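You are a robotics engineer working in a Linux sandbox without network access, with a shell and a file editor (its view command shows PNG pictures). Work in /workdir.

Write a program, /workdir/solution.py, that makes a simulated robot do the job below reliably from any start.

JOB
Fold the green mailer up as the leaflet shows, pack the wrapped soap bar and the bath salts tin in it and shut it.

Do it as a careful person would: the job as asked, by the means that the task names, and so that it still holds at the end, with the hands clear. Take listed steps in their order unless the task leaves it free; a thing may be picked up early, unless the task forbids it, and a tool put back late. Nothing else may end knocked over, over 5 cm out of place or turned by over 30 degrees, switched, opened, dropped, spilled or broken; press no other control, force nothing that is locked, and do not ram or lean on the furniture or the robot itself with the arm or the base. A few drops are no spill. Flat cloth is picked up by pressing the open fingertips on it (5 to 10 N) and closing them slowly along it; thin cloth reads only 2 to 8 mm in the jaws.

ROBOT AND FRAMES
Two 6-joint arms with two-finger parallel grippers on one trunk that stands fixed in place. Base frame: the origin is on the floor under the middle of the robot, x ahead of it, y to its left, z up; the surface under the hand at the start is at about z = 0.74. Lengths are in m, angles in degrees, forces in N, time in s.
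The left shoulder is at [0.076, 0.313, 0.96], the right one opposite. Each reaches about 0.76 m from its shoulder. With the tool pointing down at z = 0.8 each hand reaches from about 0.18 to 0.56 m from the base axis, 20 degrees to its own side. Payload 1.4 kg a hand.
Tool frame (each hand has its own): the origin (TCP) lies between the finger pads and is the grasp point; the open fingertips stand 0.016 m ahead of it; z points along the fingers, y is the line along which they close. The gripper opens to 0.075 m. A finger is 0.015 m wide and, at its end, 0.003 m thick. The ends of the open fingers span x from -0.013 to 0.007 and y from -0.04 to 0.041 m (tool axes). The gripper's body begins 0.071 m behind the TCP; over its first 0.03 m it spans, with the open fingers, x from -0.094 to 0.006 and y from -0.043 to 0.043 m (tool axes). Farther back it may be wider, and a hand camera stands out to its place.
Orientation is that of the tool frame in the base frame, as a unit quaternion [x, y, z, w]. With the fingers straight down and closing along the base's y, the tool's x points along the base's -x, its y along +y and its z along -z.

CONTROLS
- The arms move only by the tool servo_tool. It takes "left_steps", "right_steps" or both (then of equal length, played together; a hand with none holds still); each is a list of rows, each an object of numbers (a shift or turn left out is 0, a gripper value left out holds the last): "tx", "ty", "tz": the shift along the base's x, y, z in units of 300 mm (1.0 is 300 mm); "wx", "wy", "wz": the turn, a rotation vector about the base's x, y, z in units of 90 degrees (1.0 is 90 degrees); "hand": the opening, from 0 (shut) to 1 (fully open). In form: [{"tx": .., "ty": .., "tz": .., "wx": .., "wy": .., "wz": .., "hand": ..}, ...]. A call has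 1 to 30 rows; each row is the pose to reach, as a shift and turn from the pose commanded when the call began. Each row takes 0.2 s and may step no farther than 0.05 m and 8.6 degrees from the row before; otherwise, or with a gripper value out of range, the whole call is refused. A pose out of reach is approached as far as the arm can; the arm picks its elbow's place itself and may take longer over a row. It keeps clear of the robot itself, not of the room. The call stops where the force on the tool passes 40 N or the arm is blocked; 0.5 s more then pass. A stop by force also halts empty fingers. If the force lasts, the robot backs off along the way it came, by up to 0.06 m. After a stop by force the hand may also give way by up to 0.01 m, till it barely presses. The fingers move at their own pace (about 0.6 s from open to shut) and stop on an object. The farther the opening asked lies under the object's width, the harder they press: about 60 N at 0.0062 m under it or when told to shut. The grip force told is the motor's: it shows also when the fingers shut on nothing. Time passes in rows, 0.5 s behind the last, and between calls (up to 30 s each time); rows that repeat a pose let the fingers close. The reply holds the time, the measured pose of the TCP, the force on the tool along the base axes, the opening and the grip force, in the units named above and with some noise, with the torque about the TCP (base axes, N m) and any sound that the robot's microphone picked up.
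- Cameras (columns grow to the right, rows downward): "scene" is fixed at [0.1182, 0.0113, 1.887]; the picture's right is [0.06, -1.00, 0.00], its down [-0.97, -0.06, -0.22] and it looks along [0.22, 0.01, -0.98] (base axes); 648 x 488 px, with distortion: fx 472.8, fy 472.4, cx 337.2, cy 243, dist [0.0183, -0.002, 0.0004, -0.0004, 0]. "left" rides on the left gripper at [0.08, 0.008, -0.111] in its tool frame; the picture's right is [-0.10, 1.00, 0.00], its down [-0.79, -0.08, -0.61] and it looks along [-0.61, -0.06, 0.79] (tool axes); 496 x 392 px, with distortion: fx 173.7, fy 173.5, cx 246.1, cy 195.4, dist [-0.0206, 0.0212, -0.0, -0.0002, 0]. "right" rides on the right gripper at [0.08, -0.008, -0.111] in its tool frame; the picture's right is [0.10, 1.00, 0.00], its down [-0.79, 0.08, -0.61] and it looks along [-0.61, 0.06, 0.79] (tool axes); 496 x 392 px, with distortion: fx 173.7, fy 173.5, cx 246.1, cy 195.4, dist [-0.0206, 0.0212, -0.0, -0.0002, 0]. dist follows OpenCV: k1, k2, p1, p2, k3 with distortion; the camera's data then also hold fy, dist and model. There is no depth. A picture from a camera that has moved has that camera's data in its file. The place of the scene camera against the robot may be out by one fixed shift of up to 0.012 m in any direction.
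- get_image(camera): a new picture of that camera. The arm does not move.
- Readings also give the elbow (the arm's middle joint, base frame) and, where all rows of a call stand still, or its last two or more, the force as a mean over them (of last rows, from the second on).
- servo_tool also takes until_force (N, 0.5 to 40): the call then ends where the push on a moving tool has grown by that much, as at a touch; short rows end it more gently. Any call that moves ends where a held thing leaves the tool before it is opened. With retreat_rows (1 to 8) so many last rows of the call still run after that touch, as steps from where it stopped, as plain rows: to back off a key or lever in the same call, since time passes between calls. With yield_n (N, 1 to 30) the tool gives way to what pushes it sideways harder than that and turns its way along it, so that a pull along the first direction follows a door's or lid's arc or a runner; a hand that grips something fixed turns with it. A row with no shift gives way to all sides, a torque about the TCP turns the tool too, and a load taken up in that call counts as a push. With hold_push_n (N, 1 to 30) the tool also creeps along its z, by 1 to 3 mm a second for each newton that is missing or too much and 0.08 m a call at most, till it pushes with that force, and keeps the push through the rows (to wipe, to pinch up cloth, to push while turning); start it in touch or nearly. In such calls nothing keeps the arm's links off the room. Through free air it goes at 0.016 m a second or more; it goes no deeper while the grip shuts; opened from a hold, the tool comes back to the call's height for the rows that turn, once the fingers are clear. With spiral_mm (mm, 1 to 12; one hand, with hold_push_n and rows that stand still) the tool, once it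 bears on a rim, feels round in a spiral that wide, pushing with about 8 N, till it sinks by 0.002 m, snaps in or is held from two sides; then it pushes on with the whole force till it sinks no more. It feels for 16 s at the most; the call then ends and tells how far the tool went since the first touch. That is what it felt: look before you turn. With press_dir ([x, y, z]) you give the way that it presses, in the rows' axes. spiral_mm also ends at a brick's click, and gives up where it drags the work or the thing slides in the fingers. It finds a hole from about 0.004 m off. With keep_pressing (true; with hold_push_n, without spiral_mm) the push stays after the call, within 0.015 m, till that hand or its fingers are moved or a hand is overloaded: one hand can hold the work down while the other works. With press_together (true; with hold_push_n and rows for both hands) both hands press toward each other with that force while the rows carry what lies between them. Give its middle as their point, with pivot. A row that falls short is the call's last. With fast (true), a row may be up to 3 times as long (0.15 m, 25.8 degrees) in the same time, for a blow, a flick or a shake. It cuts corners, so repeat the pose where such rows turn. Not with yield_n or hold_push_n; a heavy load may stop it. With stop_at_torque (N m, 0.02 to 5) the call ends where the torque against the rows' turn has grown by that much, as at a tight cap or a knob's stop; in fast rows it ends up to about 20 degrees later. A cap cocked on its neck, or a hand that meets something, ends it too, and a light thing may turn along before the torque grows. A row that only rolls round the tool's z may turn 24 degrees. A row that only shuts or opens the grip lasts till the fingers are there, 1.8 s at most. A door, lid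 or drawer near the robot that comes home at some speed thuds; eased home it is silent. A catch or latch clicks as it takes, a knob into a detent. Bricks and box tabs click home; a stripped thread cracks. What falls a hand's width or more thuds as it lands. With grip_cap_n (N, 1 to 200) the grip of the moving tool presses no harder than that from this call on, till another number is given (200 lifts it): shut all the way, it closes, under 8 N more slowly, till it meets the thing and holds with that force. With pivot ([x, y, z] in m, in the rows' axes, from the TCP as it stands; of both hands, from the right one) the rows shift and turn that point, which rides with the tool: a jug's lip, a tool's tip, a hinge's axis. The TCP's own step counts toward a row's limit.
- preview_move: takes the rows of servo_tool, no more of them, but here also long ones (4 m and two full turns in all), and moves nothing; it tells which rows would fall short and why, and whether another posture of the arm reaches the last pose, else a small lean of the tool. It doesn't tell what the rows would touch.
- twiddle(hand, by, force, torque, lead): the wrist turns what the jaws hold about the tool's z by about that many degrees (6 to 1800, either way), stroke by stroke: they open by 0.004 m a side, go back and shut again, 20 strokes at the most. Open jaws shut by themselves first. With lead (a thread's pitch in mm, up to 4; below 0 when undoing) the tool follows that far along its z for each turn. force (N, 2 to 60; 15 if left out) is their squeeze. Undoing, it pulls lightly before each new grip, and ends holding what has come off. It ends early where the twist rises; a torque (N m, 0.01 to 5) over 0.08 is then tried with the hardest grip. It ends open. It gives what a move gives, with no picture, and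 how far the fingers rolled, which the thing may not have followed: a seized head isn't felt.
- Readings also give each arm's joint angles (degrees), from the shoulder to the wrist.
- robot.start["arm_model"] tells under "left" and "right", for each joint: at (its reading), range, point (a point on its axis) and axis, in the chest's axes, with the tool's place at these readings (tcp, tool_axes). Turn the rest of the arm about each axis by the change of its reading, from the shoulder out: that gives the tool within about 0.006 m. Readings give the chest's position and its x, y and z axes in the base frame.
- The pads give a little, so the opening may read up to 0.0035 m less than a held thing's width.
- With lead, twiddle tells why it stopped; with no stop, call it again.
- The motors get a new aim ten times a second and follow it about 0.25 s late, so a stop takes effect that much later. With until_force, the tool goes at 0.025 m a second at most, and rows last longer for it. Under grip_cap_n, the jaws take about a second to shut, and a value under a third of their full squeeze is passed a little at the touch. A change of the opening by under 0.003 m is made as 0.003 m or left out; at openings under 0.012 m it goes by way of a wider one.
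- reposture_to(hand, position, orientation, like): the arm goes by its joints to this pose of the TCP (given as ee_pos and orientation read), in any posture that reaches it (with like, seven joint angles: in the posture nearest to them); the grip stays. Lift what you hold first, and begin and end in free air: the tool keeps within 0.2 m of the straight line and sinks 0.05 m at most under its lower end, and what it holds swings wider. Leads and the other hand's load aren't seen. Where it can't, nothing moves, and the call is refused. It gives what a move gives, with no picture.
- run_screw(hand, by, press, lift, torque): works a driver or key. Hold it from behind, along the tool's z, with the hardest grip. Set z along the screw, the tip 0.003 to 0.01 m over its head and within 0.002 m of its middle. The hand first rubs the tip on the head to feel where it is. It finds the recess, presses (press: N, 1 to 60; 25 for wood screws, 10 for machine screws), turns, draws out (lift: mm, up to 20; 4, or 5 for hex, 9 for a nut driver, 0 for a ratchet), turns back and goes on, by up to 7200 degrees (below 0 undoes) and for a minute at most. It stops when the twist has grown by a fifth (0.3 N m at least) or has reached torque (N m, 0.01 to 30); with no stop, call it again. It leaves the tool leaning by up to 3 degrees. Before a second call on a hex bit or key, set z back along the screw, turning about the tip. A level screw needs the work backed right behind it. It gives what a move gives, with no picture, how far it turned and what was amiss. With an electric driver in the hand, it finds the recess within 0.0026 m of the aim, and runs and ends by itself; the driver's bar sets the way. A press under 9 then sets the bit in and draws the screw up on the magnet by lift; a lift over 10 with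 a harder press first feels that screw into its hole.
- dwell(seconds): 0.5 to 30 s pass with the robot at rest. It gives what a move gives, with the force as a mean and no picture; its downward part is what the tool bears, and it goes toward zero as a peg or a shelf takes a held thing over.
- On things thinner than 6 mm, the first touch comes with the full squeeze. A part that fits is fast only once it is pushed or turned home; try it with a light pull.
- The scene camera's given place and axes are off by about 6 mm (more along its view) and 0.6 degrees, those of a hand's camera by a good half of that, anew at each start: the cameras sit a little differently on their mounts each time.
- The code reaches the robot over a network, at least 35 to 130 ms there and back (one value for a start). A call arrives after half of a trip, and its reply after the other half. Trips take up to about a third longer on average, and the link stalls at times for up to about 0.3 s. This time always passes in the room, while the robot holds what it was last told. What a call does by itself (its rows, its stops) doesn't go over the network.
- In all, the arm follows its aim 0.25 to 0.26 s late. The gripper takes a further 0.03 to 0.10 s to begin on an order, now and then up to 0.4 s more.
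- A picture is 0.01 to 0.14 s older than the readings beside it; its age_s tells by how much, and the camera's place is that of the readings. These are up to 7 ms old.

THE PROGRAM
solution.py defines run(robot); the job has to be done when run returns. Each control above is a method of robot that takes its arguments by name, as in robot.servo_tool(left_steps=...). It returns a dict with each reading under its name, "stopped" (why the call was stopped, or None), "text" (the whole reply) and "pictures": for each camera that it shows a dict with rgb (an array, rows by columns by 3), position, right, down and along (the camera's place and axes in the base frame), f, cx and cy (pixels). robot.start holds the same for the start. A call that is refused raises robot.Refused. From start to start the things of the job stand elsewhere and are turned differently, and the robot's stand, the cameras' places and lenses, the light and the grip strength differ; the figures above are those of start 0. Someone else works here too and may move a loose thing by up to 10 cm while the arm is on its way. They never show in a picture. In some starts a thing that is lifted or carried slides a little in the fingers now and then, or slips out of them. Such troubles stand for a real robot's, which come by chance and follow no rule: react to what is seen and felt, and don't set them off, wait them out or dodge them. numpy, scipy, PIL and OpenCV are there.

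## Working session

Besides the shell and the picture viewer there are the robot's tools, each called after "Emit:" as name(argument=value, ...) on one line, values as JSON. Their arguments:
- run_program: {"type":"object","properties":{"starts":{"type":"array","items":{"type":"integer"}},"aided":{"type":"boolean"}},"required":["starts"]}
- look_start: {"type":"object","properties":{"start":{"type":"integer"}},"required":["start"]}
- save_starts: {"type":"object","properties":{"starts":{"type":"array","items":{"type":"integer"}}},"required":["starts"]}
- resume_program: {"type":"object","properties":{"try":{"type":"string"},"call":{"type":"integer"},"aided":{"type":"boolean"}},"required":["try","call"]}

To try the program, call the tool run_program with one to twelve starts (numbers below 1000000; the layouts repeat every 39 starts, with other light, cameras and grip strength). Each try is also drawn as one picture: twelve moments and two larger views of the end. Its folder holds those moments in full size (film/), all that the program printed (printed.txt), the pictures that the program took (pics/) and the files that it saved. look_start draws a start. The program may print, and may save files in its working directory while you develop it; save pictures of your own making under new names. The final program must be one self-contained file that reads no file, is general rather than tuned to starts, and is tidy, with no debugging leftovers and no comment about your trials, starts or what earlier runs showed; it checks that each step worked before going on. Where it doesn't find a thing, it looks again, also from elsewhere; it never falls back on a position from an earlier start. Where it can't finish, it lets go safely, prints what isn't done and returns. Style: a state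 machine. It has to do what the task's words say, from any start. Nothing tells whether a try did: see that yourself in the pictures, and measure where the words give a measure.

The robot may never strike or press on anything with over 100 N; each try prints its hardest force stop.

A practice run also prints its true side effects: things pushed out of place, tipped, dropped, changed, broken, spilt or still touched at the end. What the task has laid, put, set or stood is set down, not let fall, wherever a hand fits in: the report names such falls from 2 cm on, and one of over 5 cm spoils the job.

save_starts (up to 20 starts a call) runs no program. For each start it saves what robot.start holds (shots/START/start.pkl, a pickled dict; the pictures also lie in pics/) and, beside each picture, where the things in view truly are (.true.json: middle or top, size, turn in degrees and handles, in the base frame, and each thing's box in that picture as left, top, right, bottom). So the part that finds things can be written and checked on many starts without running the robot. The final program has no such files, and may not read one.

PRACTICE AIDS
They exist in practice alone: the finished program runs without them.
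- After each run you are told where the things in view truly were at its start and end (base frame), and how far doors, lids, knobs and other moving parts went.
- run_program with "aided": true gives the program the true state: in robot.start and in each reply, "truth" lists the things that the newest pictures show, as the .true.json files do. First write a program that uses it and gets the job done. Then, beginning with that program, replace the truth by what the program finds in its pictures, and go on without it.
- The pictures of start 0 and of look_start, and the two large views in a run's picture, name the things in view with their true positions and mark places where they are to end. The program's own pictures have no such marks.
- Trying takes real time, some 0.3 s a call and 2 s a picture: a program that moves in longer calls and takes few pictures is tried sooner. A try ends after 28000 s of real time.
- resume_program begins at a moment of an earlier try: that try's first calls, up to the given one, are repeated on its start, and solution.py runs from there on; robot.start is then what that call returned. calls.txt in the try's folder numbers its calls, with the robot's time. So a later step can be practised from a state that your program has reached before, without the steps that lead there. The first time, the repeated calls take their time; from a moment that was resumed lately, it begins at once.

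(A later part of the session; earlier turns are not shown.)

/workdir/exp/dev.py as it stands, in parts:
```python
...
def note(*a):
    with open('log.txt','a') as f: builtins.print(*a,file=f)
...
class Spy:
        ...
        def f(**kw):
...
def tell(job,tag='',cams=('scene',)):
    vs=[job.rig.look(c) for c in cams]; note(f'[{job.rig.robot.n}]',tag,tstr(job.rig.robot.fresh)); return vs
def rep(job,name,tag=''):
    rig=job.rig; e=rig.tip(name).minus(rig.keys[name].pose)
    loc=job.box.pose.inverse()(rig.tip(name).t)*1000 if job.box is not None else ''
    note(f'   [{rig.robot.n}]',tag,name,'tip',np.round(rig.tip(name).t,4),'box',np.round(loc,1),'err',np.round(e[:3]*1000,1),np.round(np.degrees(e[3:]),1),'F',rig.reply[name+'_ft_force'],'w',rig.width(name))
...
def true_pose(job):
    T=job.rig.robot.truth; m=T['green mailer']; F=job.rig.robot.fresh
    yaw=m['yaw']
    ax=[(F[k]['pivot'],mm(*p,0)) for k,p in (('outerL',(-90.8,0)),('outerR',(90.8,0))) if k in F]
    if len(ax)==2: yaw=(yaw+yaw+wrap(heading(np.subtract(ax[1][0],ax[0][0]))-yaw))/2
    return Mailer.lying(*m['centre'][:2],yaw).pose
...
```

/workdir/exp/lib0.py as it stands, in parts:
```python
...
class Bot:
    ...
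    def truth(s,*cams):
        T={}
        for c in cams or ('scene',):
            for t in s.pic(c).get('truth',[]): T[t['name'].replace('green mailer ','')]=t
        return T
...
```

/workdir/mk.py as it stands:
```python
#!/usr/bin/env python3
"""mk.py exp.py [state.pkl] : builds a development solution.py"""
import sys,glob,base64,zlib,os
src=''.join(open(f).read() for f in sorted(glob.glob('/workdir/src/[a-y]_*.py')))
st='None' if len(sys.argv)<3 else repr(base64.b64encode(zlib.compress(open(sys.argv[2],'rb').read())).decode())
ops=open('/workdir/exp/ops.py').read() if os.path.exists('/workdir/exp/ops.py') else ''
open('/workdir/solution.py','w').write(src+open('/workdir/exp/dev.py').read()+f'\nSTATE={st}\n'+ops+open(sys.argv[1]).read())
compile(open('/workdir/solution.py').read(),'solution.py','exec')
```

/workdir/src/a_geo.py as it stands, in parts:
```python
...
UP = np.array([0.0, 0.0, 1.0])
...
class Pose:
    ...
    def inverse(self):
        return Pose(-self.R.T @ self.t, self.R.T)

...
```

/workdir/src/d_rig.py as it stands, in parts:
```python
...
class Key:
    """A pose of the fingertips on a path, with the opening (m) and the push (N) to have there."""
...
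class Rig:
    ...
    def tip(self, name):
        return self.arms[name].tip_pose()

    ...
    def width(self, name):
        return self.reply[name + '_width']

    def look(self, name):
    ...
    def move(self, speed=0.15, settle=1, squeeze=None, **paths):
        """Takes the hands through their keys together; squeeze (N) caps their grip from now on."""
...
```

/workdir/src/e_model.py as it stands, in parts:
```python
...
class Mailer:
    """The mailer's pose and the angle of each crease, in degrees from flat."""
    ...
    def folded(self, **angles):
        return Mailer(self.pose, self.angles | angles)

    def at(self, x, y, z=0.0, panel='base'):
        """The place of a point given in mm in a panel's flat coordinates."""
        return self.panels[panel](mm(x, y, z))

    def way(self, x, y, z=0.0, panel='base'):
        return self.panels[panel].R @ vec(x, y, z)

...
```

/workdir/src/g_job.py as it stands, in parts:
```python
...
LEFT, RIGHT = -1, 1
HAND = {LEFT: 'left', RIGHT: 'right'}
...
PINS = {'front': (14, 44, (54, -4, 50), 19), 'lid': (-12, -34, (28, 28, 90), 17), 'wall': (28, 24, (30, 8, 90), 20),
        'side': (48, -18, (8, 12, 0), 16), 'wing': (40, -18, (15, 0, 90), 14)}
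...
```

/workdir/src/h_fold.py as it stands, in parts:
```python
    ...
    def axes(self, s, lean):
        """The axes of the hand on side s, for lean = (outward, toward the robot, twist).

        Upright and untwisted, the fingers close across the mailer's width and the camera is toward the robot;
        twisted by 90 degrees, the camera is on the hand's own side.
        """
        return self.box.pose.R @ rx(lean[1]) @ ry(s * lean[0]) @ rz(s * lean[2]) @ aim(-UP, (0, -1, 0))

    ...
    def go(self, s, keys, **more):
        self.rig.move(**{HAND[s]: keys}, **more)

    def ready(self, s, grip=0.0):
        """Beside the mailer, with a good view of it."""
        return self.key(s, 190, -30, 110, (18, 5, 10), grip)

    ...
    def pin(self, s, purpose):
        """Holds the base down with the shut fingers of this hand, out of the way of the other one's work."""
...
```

```bash
cd /workdir && cat > exp/e76.py <<'EOF'
def trial(self,x,plan,force,split,opening=66,down=4,hold=0.5,speed=0.07,s=LEFT):
    box = self.box; panel='front'
    out = box.way(0,-1)
    def acr(R): return R[:,1]*np.sign(R[:,1]@out)*opening/2000
    def key(k, gap, push=0.0, down=0.0, speed=0.03, wait=0,up=0):
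        a,o,t=plan[k]; R=self.axes(s,(o,t,90))
        return Key(box.folded(front=a).at(s*x,-117.6,0,panel)+(0.001+up)*UP + out * gap / 1000-acr(R), R, opening/1000, -push * out - down * UP, wait, speed)
    def loc():
        p=self.rig.tip(HAND[s]); f=box.pose.inverse()(p.t+acr(p.R))*1000
        return np.round([f[0]-s*x,-f[1]-117.6,f[2]+1,np.degrees(np.arcsin(-p.R[:,2]@out))],1)
    def th():
        self.rig.look(HAND[s]); T=self.rig.robot.fresh; return T['front']['now'] if 'front' in T else None
    self.go(s,[key(0,9,up=0.03,speed=None),key(0,9,up=0.012,speed=0.1),key(0,8),key(0,8,0,down)])
    self.go(s,[key(0,0,force,down),key(0,0,force,hold,wait=1)]); note('trial',x,plan,force,'start',loc(),th())
    ks=[key(k,0,force,speed=speed) for k in range(1,len(plan))]
    for part in ([[k] for k in ks] if split else [ks]):
        self.go(s,part); T=self.rig.robot.truth; note('     ',loc(),th(),self.rig.reply['left_ft_force'],T['green mailer']['centre'],T['green mailer']['yaw'])
        if loc()[1]<-18: break
    self.go(s,[key(-1,25,speed=0.1),key(0,20,up=0.03,speed=0.1)])
    self.box=Mailer(self.shift@true_pose(self),self.box.angles)
def main(job):
    job.pin(RIGHT,'front')
    job.go(LEFT,job.key(LEFT,45,-130,70,(20,-18,90)))
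    trial(job,55,[(0,7,7),(15,7,3)],6,False)
    trial(job,55,[(0,7,7),(15,7,3)],6,False)
    trial(job,55,[(0,7,7),(3,7,6.2),(6,7,5.4),(9,7,4.6),(12,7,3.8),(15,7,3),(18,7,1)],6,True)
    trial(job,55,[(0,7,7),(3,7,7),(6,7,7),(9,7,7),(12,7,7),(15,7,7),(18,7,7)],6,True)
    trial(job,30,[(0,0,7),(15,0,3)],6,False)
    trial(job,30,[(0,0,7),(15,0,3),(18,0,0)],4.5,False)
    trial(job,45,[(0,5,8),(12,5,3),(16,5,1),(20,5,-2),(24,5,-5),(28,5,-8),(34,7,-11),(40,9,-14),(46,11,-17)],6,True)
EOF
./mk.py exp/e76.py runs/091_start5/state_80.pkl
```

```text
(no output)
```

Emit:
resume_program(try="091_start5", call=80, aided=true)

```text
start 5: the program ran to its end; ended at 184 s after 61 calls; force stops 0; side effects: pillow box is still touched; picture: runs/094_start5/film.png
truly, at the start (base frame, m): green mailer middle [0.339, 0.135, 0.741], turned -120.0 degrees; wrapped soap bar middle [0.478, 0.261, 0.751], turned 83.0 degrees; green mailer inside top [0.343, 0.133, 0.742], turned -120.0 degrees; bath salts tin middle [0.578, -0.073, 0.749], turned -6.0 degrees; green mailer left front ear middle [0.321, 0.276, 0.741], turned to -0.0 degrees (shut 90.0, open 0.0); green mailer front wall middle [0.264, 0.178, 0.741], turned to -0.0 degrees (shut 90.0, open 0.0); green mailer left outer wall middle [0.4, 0.241, 0.741], turned to -0.0 degrees (shut 90.0, open 0.0); green mailer left wall top middle [0.416, 0.27, 0.741], turned to 0.0 degrees (shut 90.0, open 0.0); green mailer left inner wall middle [0.433, 0.298, 0.741], turned to -0.0 degrees (shut 90.0, open 0.0); green mailer left back ear middle [0.47, 0.191, 0.741], turned to 0.0 degrees (shut 90.0, open 0.0); green mailer back wall middle [0.415, 0.092, 0.741], turned to 0.0 degrees (shut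 90.0, open 0.0); green mailer right front ear middle [0.209, 0.079, 0.741], turned to -0.0 degrees (shut 90.0, open 0.0); green mailer right outer wall middle [0.279, 0.029, 0.741], turned to -0.0 degrees (shut 90.0, open 0.0); leaflet middle [0.626, -0.365, 0.873], turned -77.0 degrees; green mailer right wall top middle [0.262, 0.0, 0.741], turned to -0.0 degrees (shut 90.0, open 0.0); green mailer left lid wing middle [0.543, 0.14, 0.741], turned to 0.0 degrees (shut 90.0, open 0.0)
truly, at the end (base frame, m): green mailer middle [0.387, 0.005, 0.741], turned -96.0 degrees; wrapped soap bar middle [0.518, 0.454, 0.749], turned 4.0 degrees; green mailer inside top [0.391, 0.004, 0.742], turned -96.0 degrees; bath salts tin middle [0.366, -0.472, 0.749], turned -10.0 degrees; green mailer back wall middle [0.474, -0.004, 0.741], turned to 0.0 degrees (shut 90.0, open 0.0); green mailer front wall middle [0.301, 0.013, 0.742], turned to 1.0 degrees (shut 90.0, open 0.0); green mailer left front ear middle [0.313, 0.126, 0.742], turned to 0.0 degrees (shut 90.0, open 0.0); green mailer right back ear middle [0.462, -0.116, 0.741], turned to 0.2 degrees (shut 90.0, open 0.0); green mailer right outer wall middle [0.376, -0.117, 0.741], turned to 0.0 degrees (shut 90.0, open 0.0); green mailer lid middle [0.56, -0.012, 0.741], turned to -0.0 degrees (shut 90.0, open 0.0); green mailer right wall top middle [0.373, -0.15, 0.741], turned to -0.0 degrees (shut 90.0, open 0.0); green mailer left outer wall middle [0.399, 0.126, 0.741], turned to 0.0 degrees (shut 90.0, open 0.0); green mailer left back ear middle [0.483, 0.109, 0.741], turned to 0.0 degrees (shut 90.0, open 0.0); green mailer right lid wing middle [0.551, -0.117, 0.741], turned to 0.0 degrees (shut 90.0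, open 0.0); green mailer right front ear middle [0.292, -0.1, 0.742], turned to 0.0 degrees (shut 90.0, open 0.0); green mailer left wall top middle [0.402, 0.159, 0.741], turned to -0.1 degrees (shut 90.0, open 0.0)
truly, parts that move: green mailer left front ear turns from 90 (shut) to 0 (open) degrees: -0 at the start, -0 to -0 on the way, 0 at the end; green mailer front wall turns from 90 (shut) to 0 (open) degrees: -0 at the start, -0 to 9 on the way, 1 at the end; green mailer left outer wall turns from 90 (shut) to 0 (open) degrees: -0 at the start, -0 to -0 on the way, 0 at the end; green mailer left wall top turns from 90 (shut) to 0 (open) degrees: 0 at the start, -0.1 to 0 on the way, -0.1 at the end; green mailer left inner wall turns from 90 (shut) to 0 (open) degrees: -0 at the start, -0 to 0.1 on the way, 0 at the end; green mailer left back ear turns from 90 (shut) to 0 (open) degrees: 0 at the start, 0 to 0 on the way, 0 at the end; green mailer back wall turns from 90 (shut) to 0 (open) degrees: 0 at the start, 0 to 0 on the way, 0 at the end; green mailer right front ear turns from 90 (shut) to 0 (open) degrees: -0 at the start, -0 to -0 on the way, 0 at the end
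```

```bash
cd /workdir && ./lg 260
```

```text
== /workdir/runs/094_start5
[84] SEE 0.86 0.3s at [0.368 0.013] -89.6 off [ 0.3  0.2 -0. ] err [ 0.5  2.7 -0. ] tilt 0 
trial 55 [(0, 7, 7), (15, 7, 3)] 6 start [-3.4 -3.   4.   7.5] 0.0
      [ 16.  -43.2  25.7  11.1] 0.1 [0.1, -1.0, -1.8] [0.38, 0.005, 0.741] -92.0
trial 55 [(0, 7, 7), (15, 7, 3)] 6 start [-2.  -4.1  3.9  7.8] 0.0
      [ 17.5 -44.4  24.7  11.5] 0.9 [0.7, -1.9, -2.7] [0.382, 0.005, 0.741] -93.0
trial 55 [(0, 7, 7), (3, 7, 6.2), (6, 7, 5.4), (9, 7, 4.6), (12, 7, 3.8), (15, 7, 3), (18, 7, 1)] 6 start [-1.4 -3.6  4.   7.7] 0.8
      [-2.8 -5.9  5.3  7.7] 1.7 [-6.8, 4.5, 1.7] [0.384, 0.005, 0.741] -94.0
      [-3.1 -6.4  7.9  7.2] 4.1 [-7.5, 4.3, 0.4] [0.384, 0.005, 0.741] -94.0
      [ 10.5 -33.6  15.9  11.4] 0.4 [-2.2, 0.3, 0.5] [0.384, 0.005, 0.741] -94.0
trial 55 [(0, 7, 7), (3, 7, 7), (6, 7, 7), (9, 7, 7), (12, 7, 7), (15, 7, 7), (18, 7, 7)] 6 start [-1.7 -3.5  3.7  7.9] 0.4
      [-3.  -5.3  4.7  7.8] 0.4 [-4.5, 1.5, -2.3] [0.385, 0.005, 0.741] -94.0
      [-3.  -5.3  6.3  8. ] 1.9 [-3.3, 1.0, -4.0] [0.385, 0.005, 0.741] -94.0
      [-3.1 -5.6  8.2  8. ] 3.5 [-3.5, 1.7, -3.2] [0.385, 0.005, 0.741] -94.0
      [-3.5 -5.8 11.5  8. ] 6.7 [-4.5, 1.0, -4.0] [0.385, 0.005, 0.741] -94.0
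      [-3.2 -5.9 14.1  8. ] 9.0 [-4.5, 0.6, -4.1] [0.385, 0.005, 0.741] -94.0
      [ 14.6 -34.5  29.6  14. ] 0.0 [-1.6, -1.8, -2.2] [0.385, 0.005, 0.741] -94.0
trial 30 [(0, 0, 7), (15, 0, 3)] 6 start [-2.5 -3.1  3.6  7.8] 0.0
      [  7.1 -34.4  18.8   9.6] 0.0 [-2.1, 1.3, 0.5] [0.386, 0.005, 0.741] -95.0
trial 30 [(0, 0, 7), (15, 0, 3), (18, 0, 0)] 4.5 start [-2.4 -2.2  3.3  7.2] 0.0
      [  8.8 -34.3  24.5   6.4] 0.0 [-2.1, 1.5, 1.2] [0.386, 0.005, 0.741] -95.0
trial 45 [(0, 5, 8), (12, 5, 3), (16, 5, 1), (20, 5, -2), (24, 5, -5), (28, 5, -8), (34, 7, -11), (40, 9, -14), (46, 11, -17)] 6 start [-1.5 -3.5  3.9  8.9] -0.0
      [ 13.7 -41.3  19.9  11. ] 1.0 [-1.2, 1.0, 0.0] [0.387, 0.005, 0.741] -96.0
SAVED call 141 t=183.5 end
```

```bash
cd /workdir && cat > exp/e77.py <<'EOF'
def setup(self,x,plan,opening,face=1,s=LEFT):
    box = self.box; panel='front'; out = box.way(0,-1)
    def acr(R): return R[:,1]*np.sign(R[:,1]@out)*(opening/2000 if opening else -0.0025)
    def key(k, gap, push=0.0, down=0.0, speed=0.03, wait=0,up=0,grip=None):
        a,o,t=plan[k]; R=self.axes(s,(o,t,90))
        return Key(box.folded(front=a).at(s*x,-117.6,0,panel)+(0.001+up)*UP + out * gap / 1000-acr(R), R, opening/1000 if grip is None else grip, -push * out - down * UP, wait, speed)
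    def loc():
        p=self.rig.tip(HAND[s]); f=box.pose.inverse()(p.t+acr(p.R))*1000
        return np.round([f[0]-s*x,-f[1]-117.6,f[2]+1,np.degrees(np.arcsin(-p.R[:,2]@out))],1)
    def th():
        self.rig.look(HAND[s]); T=self.rig.robot.fresh; return T['front']['now'] if 'front' in T else None
    return key,loc,th
def M(self): T=self.rig.robot.truth['green mailer']; return T['centre'][:2],T['yaw']
def trial(self,x,plan,force,opening=66,down=4,hold=0.5,speed=0.07,s=LEFT):
    key,loc,th=setup(self,x,plan,opening)
    self.go(s,[key(0,9,up=0.03,speed=None),key(0,9,up=0.012,speed=0.1),key(0,8),key(0,8,0,down)])
    self.go(s,[key(0,0,force,down),key(0,0,force,hold,wait=1)]); o=[loc()]
    for k in range(1,len(plan)):
        if o[-1][1]<-14 if k==1 else o[-2][1]<-14: break
        self.go(s,key(k,0,force,speed=speed)); o+=[loc(),th()]
    note(x,plan,'F',force,'op',opening,'dn',down,'|',*o,self.rig.reply['left_ft_force'],M(self))
    self.go(s,[key(-1,25,speed=0.1),key(0,20,up=0.03,speed=0.1)])
    self.box=Mailer(self.shift@true_pose(self),self.box.angles)
def pinch(self,x,cap,press,tilt,angles,s=LEFT):
    box=self.box; out=box.way(0,-1); rear=box.at(s*x,-49,1)
    def key(a,grip,down,up=0,op=0.0686,**m):
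        R=self.axes(s,(0,tilt-a,90)); ac=R[:,1]*np.sign(R[:,1]@out)
        return Key(rear+ac*op/2+up*UP,R,grip,-down*UP,**m)
    _,loc,th=setup(self,x,[(0,0,0)],68.6)
    self.go(s,[key(0,0.075,0,0.03,0.075),key(0,0.075,0,0.008,0.075,speed=0.08),key(0,0.075,0,0,0.075,speed=0.03),key(0,0.075,press,0,0.075,wait=1)],squeeze=cap); o=[loc()]
    self.go(s,key(0,0.05,press,wait=5)); o+=[loc(),self.rig.width('left')]
    for a in angles:
        self.go(s,key(a,0.05,press,speed=0.07)); o+=[loc(),th(),self.rig.width('left')]
    note('pinch',cap,press,tilt,angles,'|',*o,M(self))
    self.go(s,[key(0,0.05,press),key(0,0.075,2,wait=2),key(0,0.075,0,0.03)],squeeze=40)
    self.box=Mailer(self.shift@true_pose(self),self.box.angles)
def main(job):
    PINS['front']=(0,44,(50,-4,50),24)
    job.pin(RIGHT,'front'); rep(job,'right')
    job.go(LEFT,job.key(LEFT,45,-130,70,(20,-18,90)))
    for op,tilt in ((66,7),(0,0)):
      key,loc,th=setup(job,55,[(0,0,tilt)],op)
      for gap_ in (10,-10):
        o=[]
        job.go(LEFT,[key(0,gap_,up=0.015),key(0,gap_,up=0.003)])
        for d in (2,5,10): job.go(LEFT,key(0,gap_,0,d,wait=1)); o.append(loc()[2])
        note('height op',op,'gap',gap_,o); job.go(LEFT,key(0,gap_,up=0.015))
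    trial(job,55,[(0,0,4),(8,0,2),(17,0,-8)],5,75)
    trial(job,55,[(0,0,4),(8,0,2),(17,0,-8)],4,75,7)
    trial(job,55,[(0,0,7),(8,0,7),(17,0,7)],4,66,7)
    for t in (15,5,-5,-15): trial(job,55,[(0,0,t),(8,0,t-3),(17,0,t-10)],5,0)
    pinch(job,55,4,8,2,(7,14))
    pinch(job,55,7,12,2,(7,14))
    pinch(job,55,4,8,5,(9,17))
EOF
./mk.py exp/e77.py runs/091_start5/state_80.pkl
```

```text
(no output)
```

Emit:
resume_program(try="091_start5", call=80, aided=true)

```text
start 5: the program ran to its end; ended at 184 s after 46 calls; force stops 0; side effects: pillow box is still touched; picture: runs/095_start5/film.png
truly, at the start (base frame, m): green mailer middle [0.339, 0.135, 0.741], turned -120.0 degrees; wrapped soap bar middle [0.478, 0.261, 0.751], turned 83.0 degrees; green mailer inside top [0.343, 0.133, 0.742], turned -120.0 degrees; bath salts tin middle [0.578, -0.073, 0.749], turned -6.0 degrees; green mailer left front ear middle [0.321, 0.276, 0.741], turned to -0.0 degrees (shut 90.0, open 0.0); green mailer front wall middle [0.264, 0.178, 0.741], turned to -0.0 degrees (shut 90.0, open 0.0); green mailer left outer wall middle [0.4, 0.241, 0.741], turned to -0.0 degrees (shut 90.0, open 0.0); green mailer left wall top middle [0.416, 0.27, 0.741], turned to 0.0 degrees (shut 90.0, open 0.0); green mailer left inner wall middle [0.433, 0.298, 0.741], turned to -0.0 degrees (shut 90.0, open 0.0); green mailer left back ear middle [0.47, 0.191, 0.741], turned to 0.0 degrees (shut 90.0, open 0.0); green mailer back wall middle [0.415, 0.092, 0.741], turned to 0.0 degrees (shut 90.0, open 0.0); green mailer right front ear middle [0.209, 0.079, 0.741], turned to -0.0 degrees (shut 90.0, open 0.0); green mailer right outer wall middle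 [0.279, 0.029, 0.741], turned to -0.0 degrees (shut 90.0, open 0.0); leaflet middle [0.626, -0.365, 0.873], turned -77.0 degrees; green mailer right wall top middle [0.262, 0.0, 0.741], turned to -0.0 degrees (shut 90.0, open 0.0); green mailer left lid wing middle [0.543, 0.14, 0.741], turned to 0.0 degrees (shut 90.0, open 0.0)
truly, at the end (base frame, m): green mailer middle [0.378, 0.004, 0.741], turned -91.0 degrees; wrapped soap bar middle [0.518, 0.454, 0.749], turned 4.0 degrees; green mailer inside top [0.382, 0.004, 0.742], turned -91.0 degrees; bath salts tin middle [0.366, -0.472, 0.749], turned -10.0 degrees; green mailer back wall middle [0.465, 0.002, 0.741], turned to 0.0 degrees (shut 90.0, open 0.0); green mailer front wall middle [0.292, 0.006, 0.741], turned to 0.8 degrees (shut 90.0, open 0.0); green mailer left front ear middle [0.295, 0.119, 0.741], turned to 0.0 degrees (shut 90.0, open 0.0); green mailer right back ear middle [0.461, -0.111, 0.741], turned to 0.0 degrees (shut 90.0, open 0.0); green mailer right outer wall middle [0.376, -0.118, 0.741], turned to 0.0 degrees (shut 90.0, open 0.0); green mailer lid middle [0.551, 0.001, 0.741], turned to -0.0 degrees (shut 90.0, open 0.0); green mailer left outer wall middle [0.381, 0.126, 0.741], turned to 0.0 degrees (shut 90.0, open 0.0); green mailer left back ear middle [0.466, 0.116, 0.741], turned to 0.0 degrees (shut 90.0, open 0.0); green mailer left wall top middle [0.382, 0.159, 0.741], turned to -0.0 degrees (shut 90.0, open 0.0); green mailer right lid wing middle [0.55, -0.105, 0.741], turned to 0.0 degrees (shut 90.0, open 0.0); green mailer right front ear middle [0.291, -0.107, 0.741], turned to 0.0 degrees (shut 90.0, open 0.0); green mailer left inner wall middle [0.382,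 0.192, 0.741], turned to 0.0 degrees (shut 90.0, open 0.0)
truly, parts that move: green mailer left front ear turns from 90 (shut) to 0 (open) degrees: -0 at the start, -0 to -0 on the way, 0 at the end; green mailer front wall turns from 90 (shut) to 0 (open) degrees: -0 at the start, -0 to 5.4 on the way, 0.8 at the end; green mailer left outer wall turns from 90 (shut) to 0 (open) degrees: -0 at the start, -0 to -0 on the way, 0 at the end; green mailer left wall top turns from 90 (shut) to 0 (open) degrees: 0 at the start, 0 to 0 on the way, -0 at the end; green mailer left inner wall turns from 90 (shut) to 0 (open) degrees: -0 at the start, -0 to 0.1 on the way, 0 at the end; green mailer left back ear turns from 90 (shut) to 0 (open) degrees: 0 at the start, 0 to 0 on the way, 0 at the end; green mailer back wall turns from 90 (shut) to 0 (open) degrees: 0 at the start, 0 to 0 on the way, 0 at the end; green mailer right front ear turns from 90 (shut) to 0 (open) degrees: -0 at the start, -0 to -0 on the way, 0 at the end
```

```bash
cd /workdir && ./lg 300
```

```text
== /workdir/runs/095_start5
[84] SEE 0.87 0.3s at [0.368 0.012] -89.6 off [ 0.2 -0.   0. ] err [ 0.5  2.4 -0. ] tilt 0 
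   [84]  right tip [0.4054 0.0083 0.7379] box [ 4.4 37.3 -3.1] err [-6.5 -4.4 -4.1] [-0.8  1.7  0.1] F [-2.4, -1.9, 26.3] w 0.0
height op 66 gap 10 [np.float64(2.6), np.float64(2.4), np.float64(2.1)]
height op 66 gap -10 [np.float64(3.9), np.float64(3.6), np.float64(2.7)]
height op 0 gap 10 [np.float64(2.7), np.float64(2.2), np.float64(1.5)]
height op 0 gap -10 [np.float64(4.0), np.float64(3.8), np.float64(3.0)]
Traceback (most recent call last):
  File "solution.py", line 2023, in run
    try: main(job)
         ~~~~^^^^^
  File "solution.py", line 2125, in main
    for t in (15,5,-5,-15): trial(job,55,[(0,0,t),(8,0,t-3),(17,0,t-10)],5,0)
                            ~~~~~^^^^^^^^^^^^^^^^^^^^^^^^^^^^^^^^^^^^^^^^^^^^
  File "solution.py", line 2090, in trial
    self.go(s,[key(0,9,up=0.03,speed=None),key(0,9,up=0.012,speed=0.1),key(0,8),key(0,8,0,down)])
    ~~~~~~~^^^^^^^^^^^^^^^^^^^^^^^^^^^^^^^^^^^^^^^^^^^^^^^^^^^^^^^^^^^^^^^^^^^^^^^^^^^^^^^^^^^^^^
  File "solution.py", line 1132, in go
    self.rig.move(**{HAND[s]: keys}, **more)
    ~~~~~~~~~~~~~^^^^^^^^^^^^^^^^^^^^^^^^^^^
  File "solution.py", line 378, in move
    orders = {name: self.orders(name, r + r[-1:] * settle) for name, r in rows.items()}
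                    ~~~~~~~~~~~^^^^^^^^^^^^^^^^^^^^^^^^^^^
  File "solution.py", line 366, in orders
    raise Trouble(f'the {name} hand cannot reach {np.round(pose.t, 3)}')
<run_path>.Trouble: the left hand cannot reach [0.238 0.064 0.771]

SAVED call 126 t=183.8 end
```

```bash
cd /workdir && grep "^55" runs/095_start5/log.txt | cut -c1-260
```

```text
55 [(0, 0, 4), (8, 0, 2), (17, 0, -8)] F 5 op 75 dn 4 | [-1.2 -1.8  3.1  4.6] [-1.6 -2.5  8.4  3.4] 5.3 [  8.5 -30.1  17.3  -2.2] 0.0 [-2.3, 1.5, 0.2] ([0.378, 0.004], -91.0)
55 [(0, 0, 4), (8, 0, 2), (17, 0, -8)] F 4 op 75 dn 7 | [-1.4 -2.   2.7  4.3] [-2.  -3.3  9.2  2.8] 5.4 [  5.8 -29.5  19.3  -2.3] -0.0 [-3.8, 3.7, 0.2] ([0.378, 0.004], -91.0)
55 [(0, 0, 7), (8, 0, 7), (17, 0, 7)] F 4 op 66 dn 7 | [-0.5 -2.4  3.6  7.2] [-1.4 -3.7  7.3  7.2] 3.0 [  9.3 -21.1  23.9  10.9] 0.8 [0.1, -0.4, -1.7] ([0.378, 0.004], -91.0)
```

```bash
cd /workdir && cat > exp/e78.py <<'EOF'
def probe(self,tag,seq,opening=66,down=4,x=55,s=LEFT):
    """seq: (angle, out, tilt, twist, F)"""
    box = self.box; out = box.way(0,-1)
    def acr(R): return R[:,1]*np.sign(R[:,1]@out)*(opening/2000 if opening else -0.0025)
    def key(st, gap=0, push=1, down=0.0, speed=0.04, wait=0,up=0):
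        a,o,t,tw,F=st; R=self.axes(s,(o,t,90+tw))
        return Key(box.folded(front=a).at(s*x,-117.6,0,'front')+(0.003+up)*UP + out * gap / 1000-acr(R), R, opening/1000, -push*F * out - down * UP, wait, speed)
    def loc():
        p=self.rig.tip(HAND[s]); f=box.pose.inverse()(p.t+acr(p.R))*1000
        return np.round([f[0]-s*x,-f[1]-117.6,f[2]+1,np.degrees(np.arcsin(-p.R[:,2]@out))],1)
    k=seq[0]
    try:
        self.go(s,[key(k,9,0,up=0.03,speed=None),key(k,9,0,up=0.01,speed=0.1),key(k,8,0),key(k,8,0,down),key(k,0,1,down),key(k,0,1,0.8,wait=1)]); L=[loc()]; popped=None
        for st in seq[1:]:
            self.go(s,key(st)); l=loc()
            if l[1]<L[-1][1]-6: popped=st; break
            L.append(l); F=self.rig.reply['left_ft_force']
        self.rig.look('left'); T=self.rig.robot.fresh; m=T['green mailer']
        note('>',tag,'start',L[0],'last',L[-1],F if len(L)>1 else '','POP at' if popped else 'HELD',popped and np.round(popped,1),'th',T.get('front',{}).get('now'),m['centre'][:2],m['yaw'])
        self.go(s,[key(st,25,0,speed=0.1),key(k,20,0,up=0.03,speed=0.1)])
        self.box=Mailer(self.shift@true_pose(self),self.box.angles)
    except Trouble as t: note('>',tag,t)
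def main(job):
    PINS['front']=(0,44,(50,-4,50),26)
    job.pin(RIGHT,'front')
    job.go(LEFT,job.key(LEFT,45,-130,70,(20,-18,90)))
    b=[(0,5,7,0,5),(6,5,7,0,5)]
    probe(job,'F down',b+[(6,5,7,0,F) for F in (4,3,2.5,2,1.5,1,0.5)])
    probe(job,'F up',b+[(6,5,7,0,F) for F in (6,7,8,9,10,11,12)])
    probe(job,'tilt up',b+[(6,5,t,0,5) for t in (9,11,13,15)])
    probe(job,'tilt down',b+[(7,5,t,0,5) for t in (4,1,-2)])
    probe(job,'lean out',b+[(6,o,7,0,5) for o in (10,16,22,28,34)])
    probe(job,'lean in',b+[(6,o,7,0,5) for o in (0,-6,-12,-18)])
    for F in (4,6,8):
        probe(job,f'slow F{F}',[(a,5,7,0,F) for a in (0,4,6,8,10,12,14,16)])
    for t in (12,0,-15):
        probe(job,f'outer {t}',[(a,5,t,0,5) for a in (0,4,6,8,10,12,14,16)],0)
EOF
./mk.py exp/e78.py runs/091_start5/state_80.pkl
```

```text
(no output)
```

Emit:
resume_program(try="091_start5", call=80, aided=true)

```text
start 5: the program ran to its end; ended at 241 s after 96 calls; force stops 0; side effects: pillow box is still touched; picture: runs/096_start5/film.png
truly, at the start (base frame, m): green mailer middle [0.339, 0.135, 0.741], turned -120.0 degrees; wrapped soap bar middle [0.478, 0.261, 0.751], turned 83.0 degrees; green mailer inside top [0.343, 0.133, 0.742], turned -120.0 degrees; bath salts tin middle [0.578, -0.073, 0.749], turned -6.0 degrees; green mailer left front ear middle [0.321, 0.276, 0.741], turned to -0.0 degrees (shut 90.0, open 0.0); green mailer front wall middle [0.264, 0.178, 0.741], turned to -0.0 degrees (shut 90.0, open 0.0); green mailer left outer wall middle [0.4, 0.241, 0.741], turned to -0.0 degrees (shut 90.0, open 0.0); green mailer left wall top middle [0.416, 0.27, 0.741], turned to 0.0 degrees (shut 90.0, open 0.0); green mailer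 left inner wall middle [0.433, 0.298, 0.741], turned to -0.0 degrees (shut 90.0, open 0.0); green mailer left back ear middle [0.47, 0.191, 0.741], turned to 0.0 degrees (shut 90.0, open 0.0); green mailer back wall middle [0.415, 0.092, 0.741], turned to 0.0 degrees (shut 90.0, open 0.0); green mailer right front ear middle [0.209, 0.079, 0.741], turned to -0.0 degrees (shut 90.0, open 0.0); green mailer right outer wall middle [0.279, 0.029, 0.741], turned to -0.0 degrees (shut 90.0, open 0.0); leaflet middle [0.626, -0.365, 0.873], turned -77.0 degrees; green mailer right wall top middle [0.262, 0.0, 0.741], turned to -0.0 degrees (shut 90.0, open 0.0); green mailer left lid wing middle [0.543, 0.14, 0.741], turned to 0.0 degrees (shut 90.0, open 0.0)
truly, at the end (base frame, m): green mailer middle [0.382, 0.004, 0.741], turned -93.0 degrees; wrapped soap bar middle [0.518, 0.454, 0.749], turned 4.0 degrees; green mailer inside top [0.386, 0.004, 0.742], turned -93.0 degrees; bath salts tin middle [0.366, -0.472, 0.749], turned -10.0 degrees; green mailer back wall middle [0.469, 0.0, 0.741], turned to 0.0 degrees (shut 90.0, open 0.0); green mailer left front ear middle [0.301, 0.121, 0.741], turned to 0.0 degrees (shut 90.0, open 0.0); green mailer front wall middle [0.295, 0.008, 0.741], turned to -0.0 degrees (shut 90.0, open 0.0); green mailer right back ear middle [0.462, -0.113, 0.741], turned to 0.1 degrees (shut 90.0, open 0.0); green mailer right outer wall middle [0.376, -0.118, 0.741], turned to 0.0 degrees (shut 90.0, open 0.0); green mailer lid middle [0.555, -0.004, 0.741], turned to -0.0 degrees (shut 90.0, open 0.0); green mailer left back ear middle [0.472, 0.113, 0.741], turned to 0.1 degrees (shut 90.0, open 0.0); green mailer left outer wall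 middle [0.387, 0.126, 0.741], turned to 0.0 degrees (shut 90.0, open 0.0); green mailer right wall top middle [0.375, -0.151, 0.741], turned to -0.0 degrees (shut 90.0, open 0.0); green mailer right lid wing middle [0.551, -0.109, 0.741], turned to 0.0 degrees (shut 90.0, open 0.0); green mailer right front ear middle [0.291, -0.105, 0.741], turned to 0.0 degrees (shut 90.0, open 0.0); green mailer left wall top middle [0.389, 0.159, 0.741], turned to -0.0 degrees (shut 90.0, open 0.0)
truly, parts that move: green mailer left front ear turns from 90 (shut) to 0 (open) degrees: -0 at the start, -0 to -0 on the way, 0 at the end; green mailer front wall turns from 90 (shut) to 0 (open) degrees: -0 at the start, -0 to 8.3 on the way, -0 at the end; green mailer left outer wall turns from 90 (shut) to 0 (open) degrees: -0 at the start, -0 to -0 on the way, 0 at the end; green mailer left wall top turns from 90 (shut) to 0 (open) degrees: 0 at the start, 0 to 0 on the way, -0 at the end; green mailer left inner wall turns from 90 (shut) to 0 (open) degrees: -0 at the start, -0 to 0.1 on the way, 0 at the end; green mailer left back ear turns from 90 (shut) to 0 (open) degrees: 0 at the start, 0 to 0.1 on the way, 0.1 at the end; green mailer back wall turns from 90 (shut) to 0 (open) degrees: 0 at the start, 0 to 0 on the way, 0 at the end; green mailer right front ear turns from 90 (shut) to 0 (open) degrees: -0 at the start, -0 to -0 on the way, 0 at the end
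```

```bash
cd /workdir && ./lg 300
```

```text
== /workdir/runs/096_start5
[84] SEE 0.87 0.2s at [0.368 0.012] -89.6 off [ 0.1 -0.   0. ] err [ 0.4  2.4 -0. ] tilt 0 
> F down start [-2.5 -1.7  3.8  7.6] last [-3.  -2.4  8.2  7.4] [-1.2, 0.0, -2.6] POP at [6.  5.  7.  0.  2.5] th 0.9 [0.378, 0.004] -91.0
> F up start [-2.6 -2.8  4.1  7.8] last [-5.8 -8.1 10.1  8.4] [-9.4, 3.0, -2.4] POP at [ 6  5  7  0 12] th 0.4 [0.38, 0.004] -92.0
> tilt up start [-1.5 -2.   3.8  7.4] last [-2.3 -2.4  9.1 14.6] [-0.3, -3.4, -2.6] HELD None th 4.3 [0.38, 0.004] -92.0
> tilt down start [-2.1 -1.9  3.9  7.3] last [-2.8 -2.9 11.1 -1. ] [-8.5, 3.4, 0.8] HELD None th 7.7 [0.38, 0.004] -92.0
> lean out start [-1.5 -2.2  3.7  7.5] last [-3.1 -2.8  8.3  6.5] [-1.8, -2.9, -3.7] HELD None th 0.9 [0.38, 0.004] -92.0
> lean in start [-1.5 -2.1  4.   7.4] last [-1.1 -2.2  9.7  6.6] [-5.5, 5.3, 0.0] HELD None th 6.9 [0.38, 0.004] -92.0
> slow F4 start [-1.3 -1.9  3.7  7.2] last [-1.9 -3.5  9.9  7.3] [-0.3, -3.3, -2.3] POP at [10  5  7  0  4] th 0.2 [0.38, 0.004] -92.0
> slow F6 start [-2.2 -2.7  3.8  7.5] last [-3.2 -5.1 13.7  7.7] [-3.4, 1.5, -4.5] POP at [14  5  7  0  6] th -0.0 [0.38, 0.004] -92.0
> slow F8 start [-3.2 -5.5  4.   7.9] last [-3.2 -5.5  4.   7.9]  POP at [4 5 7 0 8] th -0.0 [0.382, 0.004] -92.0
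   TEXT 156 left hand out of reach, approached as far as the arm can: row 6 (row 6: the arm would meet the robot's body; short by 0.008 m and 2.0 degrees)
> outer 12 a move was stopped: out of reach
> outer 0 start [-5.5  2.3  2.8  0.1] last [-5.8 -4.9  8.6  1.2] [-3.7, 1.1, -4.4] POP at [16  5  0  0  5] th 0.7 [0.382, 0.004] -92.0
> outer -15 start [ -3.5  -1.9   1.7 -14.5] last [ -5.1  -4.9   9.7 -14.1] [-3.9, 0.4, -3.9] HELD None th 6.8 [0.382, 0.004] -93.0
SAVED call 176 t=241.4 end
```

```bash
cd /workdir && python3 - <<'EOF'
s=open('/workdir/exp/e78.py').read()
s=s[:s.index('def main')]
s=s.replace("def probe(self,tag,seq,opening=66,down=4,x=55,s=LEFT):","def probe(self,tag,seq,opening=66,down=4,x=55,s=LEFT,counter=0):")
s=s.replace("    k=seq[0]\n","    k=seq[0]; pk=self.rig.keys['right']\n    def pin(F): return Key(pk.pose.t,pk.pose.R,push=pk.push+counter*F*out)\n")
s=s.replace("key(k,8,0,down),key(k,0,1,down),key(k,0,1,0.8,wait=1)]); L=","key(k,8,0,down)]); self.rig.move(left=[key(k,0,0.3,down),key(k,0,0.7,down),key(k,0,1,down),key(k,0,1,0.8,wait=1)],right=[pin(f*k[4]) for f in (0,.4,1,1)]); L=")
s=s.replace("self.go(s,[key(st,25,0,speed=0.1),key(k,20,0,up=0.03,speed=0.1)])","self.rig.move(left=[key(st,25,0,speed=0.1),key(st,30,0,up=0.03,speed=0.1)],right=pin(0))")
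s+='''def main(job):
    PINS['front']=(0,44,(50,-4,50),22)
    job.pin(RIGHT,'front')
    job.go(LEFT,job.key(LEFT,45,-130,70,(20,-18,90)))
    for tw in (8,-8):
        b=[(0,14,7,-tw,5),(6,14,7,-tw,5),(5,0,7,-tw,5),(4,-15,7,-tw,5),(4,-15,7,tw,5)]
        probe(job,f'roll in {tw}',b+[(a,-15,7,tw,4) for a in (8,11,14,16)])
        b=[(0,-12,7,-tw,5),(6,-12,7,-tw,5),(5,3,7,-tw,5),(4,20,7,-tw,5),(4,20,7,tw,5)]
        probe(job,f'roll out {tw}',b+[(a,20,7,tw,4) for a in (8,11,14,16)])
    probe(job,'F9',[(a,5,7,0,9) for a in (0,4,8,11,14,17)],counter=0.8)
    probe(job,'F12',[(a,5,t,0,12) for a,t in ((0,7),(4,7),(8,6),(11,5),(14,4),(17,2),(20,0),(24,-3),(28,-6),(33,-9),(39,-12),(45,-15))],counter=0.8)
    job.go(LEFT,job.ready(LEFT)); tell(job,'end',('left',))
'''
open('/workdir/exp/e79.py','w').write(s)
EOF
./mk.py exp/e79.py runs/091_start5/state_80.pkl
```

```text
(no output)
```

Emit:
resume_program(try="091_start5", call=80, aided=true)

```text
start 5: the program ran to its end; ended at 207 s after 62 calls; force stops 0; side effects: pillow box is still touched; picture: runs/097_start5/film.png
truly, at the start (base frame, m): green mailer middle [0.339, 0.135, 0.741], turned -120.0 degrees; wrapped soap bar middle [0.478, 0.261, 0.751], turned 83.0 degrees; green mailer inside top [0.343, 0.133, 0.742], turned -120.0 degrees; bath salts tin middle [0.578, -0.073, 0.749], turned -6.0 degrees; green mailer left front ear middle [0.321, 0.276, 0.741], turned to -0.0 degrees (shut 90.0, open 0.0); green mailer front wall middle [0.264, 0.178, 0.741], turned to -0.0 degrees (shut 90.0, open 0.0); green mailer left outer wall middle [0.4, 0.241, 0.741], turned to -0.0 degrees (shut 90.0, open 0.0); green mailer left wall top middle [0.416, 0.27, 0.741], turned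 to 0.0 degrees (shut 90.0, open 0.0); green mailer left inner wall middle [0.433, 0.298, 0.741], turned to -0.0 degrees (shut 90.0, open 0.0); green mailer left back ear middle [0.47, 0.191, 0.741], turned to 0.0 degrees (shut 90.0, open 0.0); green mailer back wall middle [0.415, 0.092, 0.741], turned to 0.0 degrees (shut 90.0, open 0.0); green mailer right front ear middle [0.209, 0.079, 0.741], turned to -0.0 degrees (shut 90.0, open 0.0); green mailer right outer wall middle [0.279, 0.029, 0.741], turned to -0.0 degrees (shut 90.0, open 0.0); leaflet middle [0.626, -0.365, 0.873], turned -77.0 degrees; green mailer right wall top middle [0.262, 0.0, 0.741], turned to -0.0 degrees (shut 90.0, open 0.0); green mailer left lid wing middle [0.543, 0.14, 0.741], turned to 0.0 degrees (shut 90.0, open 0.0)
truly, at the end (base frame, m): green mailer middle [0.38, 0.004, 0.741], turned -92.0 degrees; wrapped soap bar middle [0.518, 0.454, 0.749], turned 4.0 degrees; green mailer inside top [0.384, 0.004, 0.742], turned -92.0 degrees; bath salts tin middle [0.366, -0.472, 0.749], turned -10.0 degrees; green mailer back wall middle [0.467, 0.001, 0.741], turned to 0.0 degrees (shut 90.0, open 0.0); green mailer right back ear middle [0.461, -0.112, 0.741], turned to 0.1 degrees (shut 90.0, open 0.0); green mailer right outer wall middle [0.375, -0.118, 0.741], turned to 0.0 degrees (shut 90.0, open 0.0); green mailer left inner wall middle [0.386, 0.192, 0.741], turned to 0.0 degrees (shut 90.0, open 0.0); green mailer front wall middle [0.294, 0.007, 0.747], turned to 11.8 degrees (shut 90.0, open 0.0); green mailer lid middle [0.552, -0.002, 0.741], turned to -0.0 degrees (shut 90.0, open 0.0); green mailer left wall top middle [0.385, 0.159, 0.741], turned to -0.0 degrees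 (shut 90.0, open 0.0); green mailer left back ear middle [0.469, 0.114, 0.741], turned to 0.0 degrees (shut 90.0, open 0.0); green mailer left outer wall middle [0.384, 0.126, 0.741], turned to 0.0 degrees (shut 90.0, open 0.0); green mailer right wall top middle [0.374, -0.151, 0.741], turned to -0.0 degrees (shut 90.0, open 0.0); green mailer left front ear middle [0.299, 0.12, 0.747], turned to 0.0 degrees (shut 90.0, open 0.0); green mailer right lid wing middle [0.55, -0.108, 0.741], turned to 0.0 degrees (shut 90.0, open 0.0)
truly, parts that move: green mailer left front ear turns from 90 (shut) to 0 (open) degrees: -0 at the start, -0 to -0 on the way, 0 at the end; green mailer front wall turns from 90 (shut) to 0 (open) degrees: -0 at the start, -0 to 28.8 on the way, 11.8 at the end; green mailer left outer wall turns from 90 (shut) to 0 (open) degrees: -0 at the start, -0 to -0 on the way, 0 at the end; green mailer left wall top turns from 90 (shut) to 0 (open) degrees: 0 at the start, 0 to 0 on the way, -0 at the end; green mailer left inner wall turns from 90 (shut) to 0 (open) degrees: -0 at the start, -0 to 0.1 on the way, 0 at the end; green mailer left back ear turns from 90 (shut) to 0 (open) degrees: 0 at the start, 0 to 0 on the way, 0 at the end; green mailer back wall turns from 90 (shut) to 0 (open) degrees: 0 at the start, 0 to 0 on the way, 0 at the end; green mailer right front ear turns from 90 (shut) to 0 (open) degrees: -0 at the start, -0 to -0 on the way, 0 at the end
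```

```bash
cd /workdir && ./lg 300
```

```text
== /workdir/runs/097_start5
[84] SEE 0.88 0.3s at [0.368 0.012] -89.6 off [0.2 0.  0. ] err [ 0.5  2.5 -0. ] tilt 0 
> roll in 8 start [-3.1 -2.2  5.   7.1] last [-3.1 -2.2  5.   7.1]  POP at [ 6 14  7 -8  5] th -0.0 [0.378, 0.004] -91.0
> roll out 8 start [-2.7  0.   4.5  7.1] last [-2.7  0.   4.5  7.1]  POP at [  6 -12   7  -8   5] th 1.0 [0.378, 0.004] -91.0
> roll in -8 start [-3.5 -2.5  4.8  7.3] last [-2.3 -3.9 15.9  7.6] [-3.2, 0.1, -4.5] HELD None th 11.1 [0.379, 0.004] -92.0
> roll out -8 start [  4.  -21.3   6.8  11. ] last [  5.5 -26.   22.7  11.9] [1.0, -0.8, -3.0] HELD None th -0.0 [0.379, 0.004] -92.0
> F9 start [-4.1 -3.6  4.2  7.5] last [-5.6 -6.4 15.   7.7] [-6.9, 1.1, -3.5] POP at [17  5  7  0  9] th 0.1 [0.379, 0.004] -92.0
> F12 start [-4.5 -5.8  4.4  7.9] last [ -5.8 -14.   32.3  -0.4] [-15.2, 5.5, 4.6] POP at [28  5 -6  0 12] th 11.8 [0.38, 0.004] -92.0
[142] end M [0.38, 0.004, 0.741] yaw -92.0 tilt 0 front=12
SAVED call 142 t=206.5 end
```

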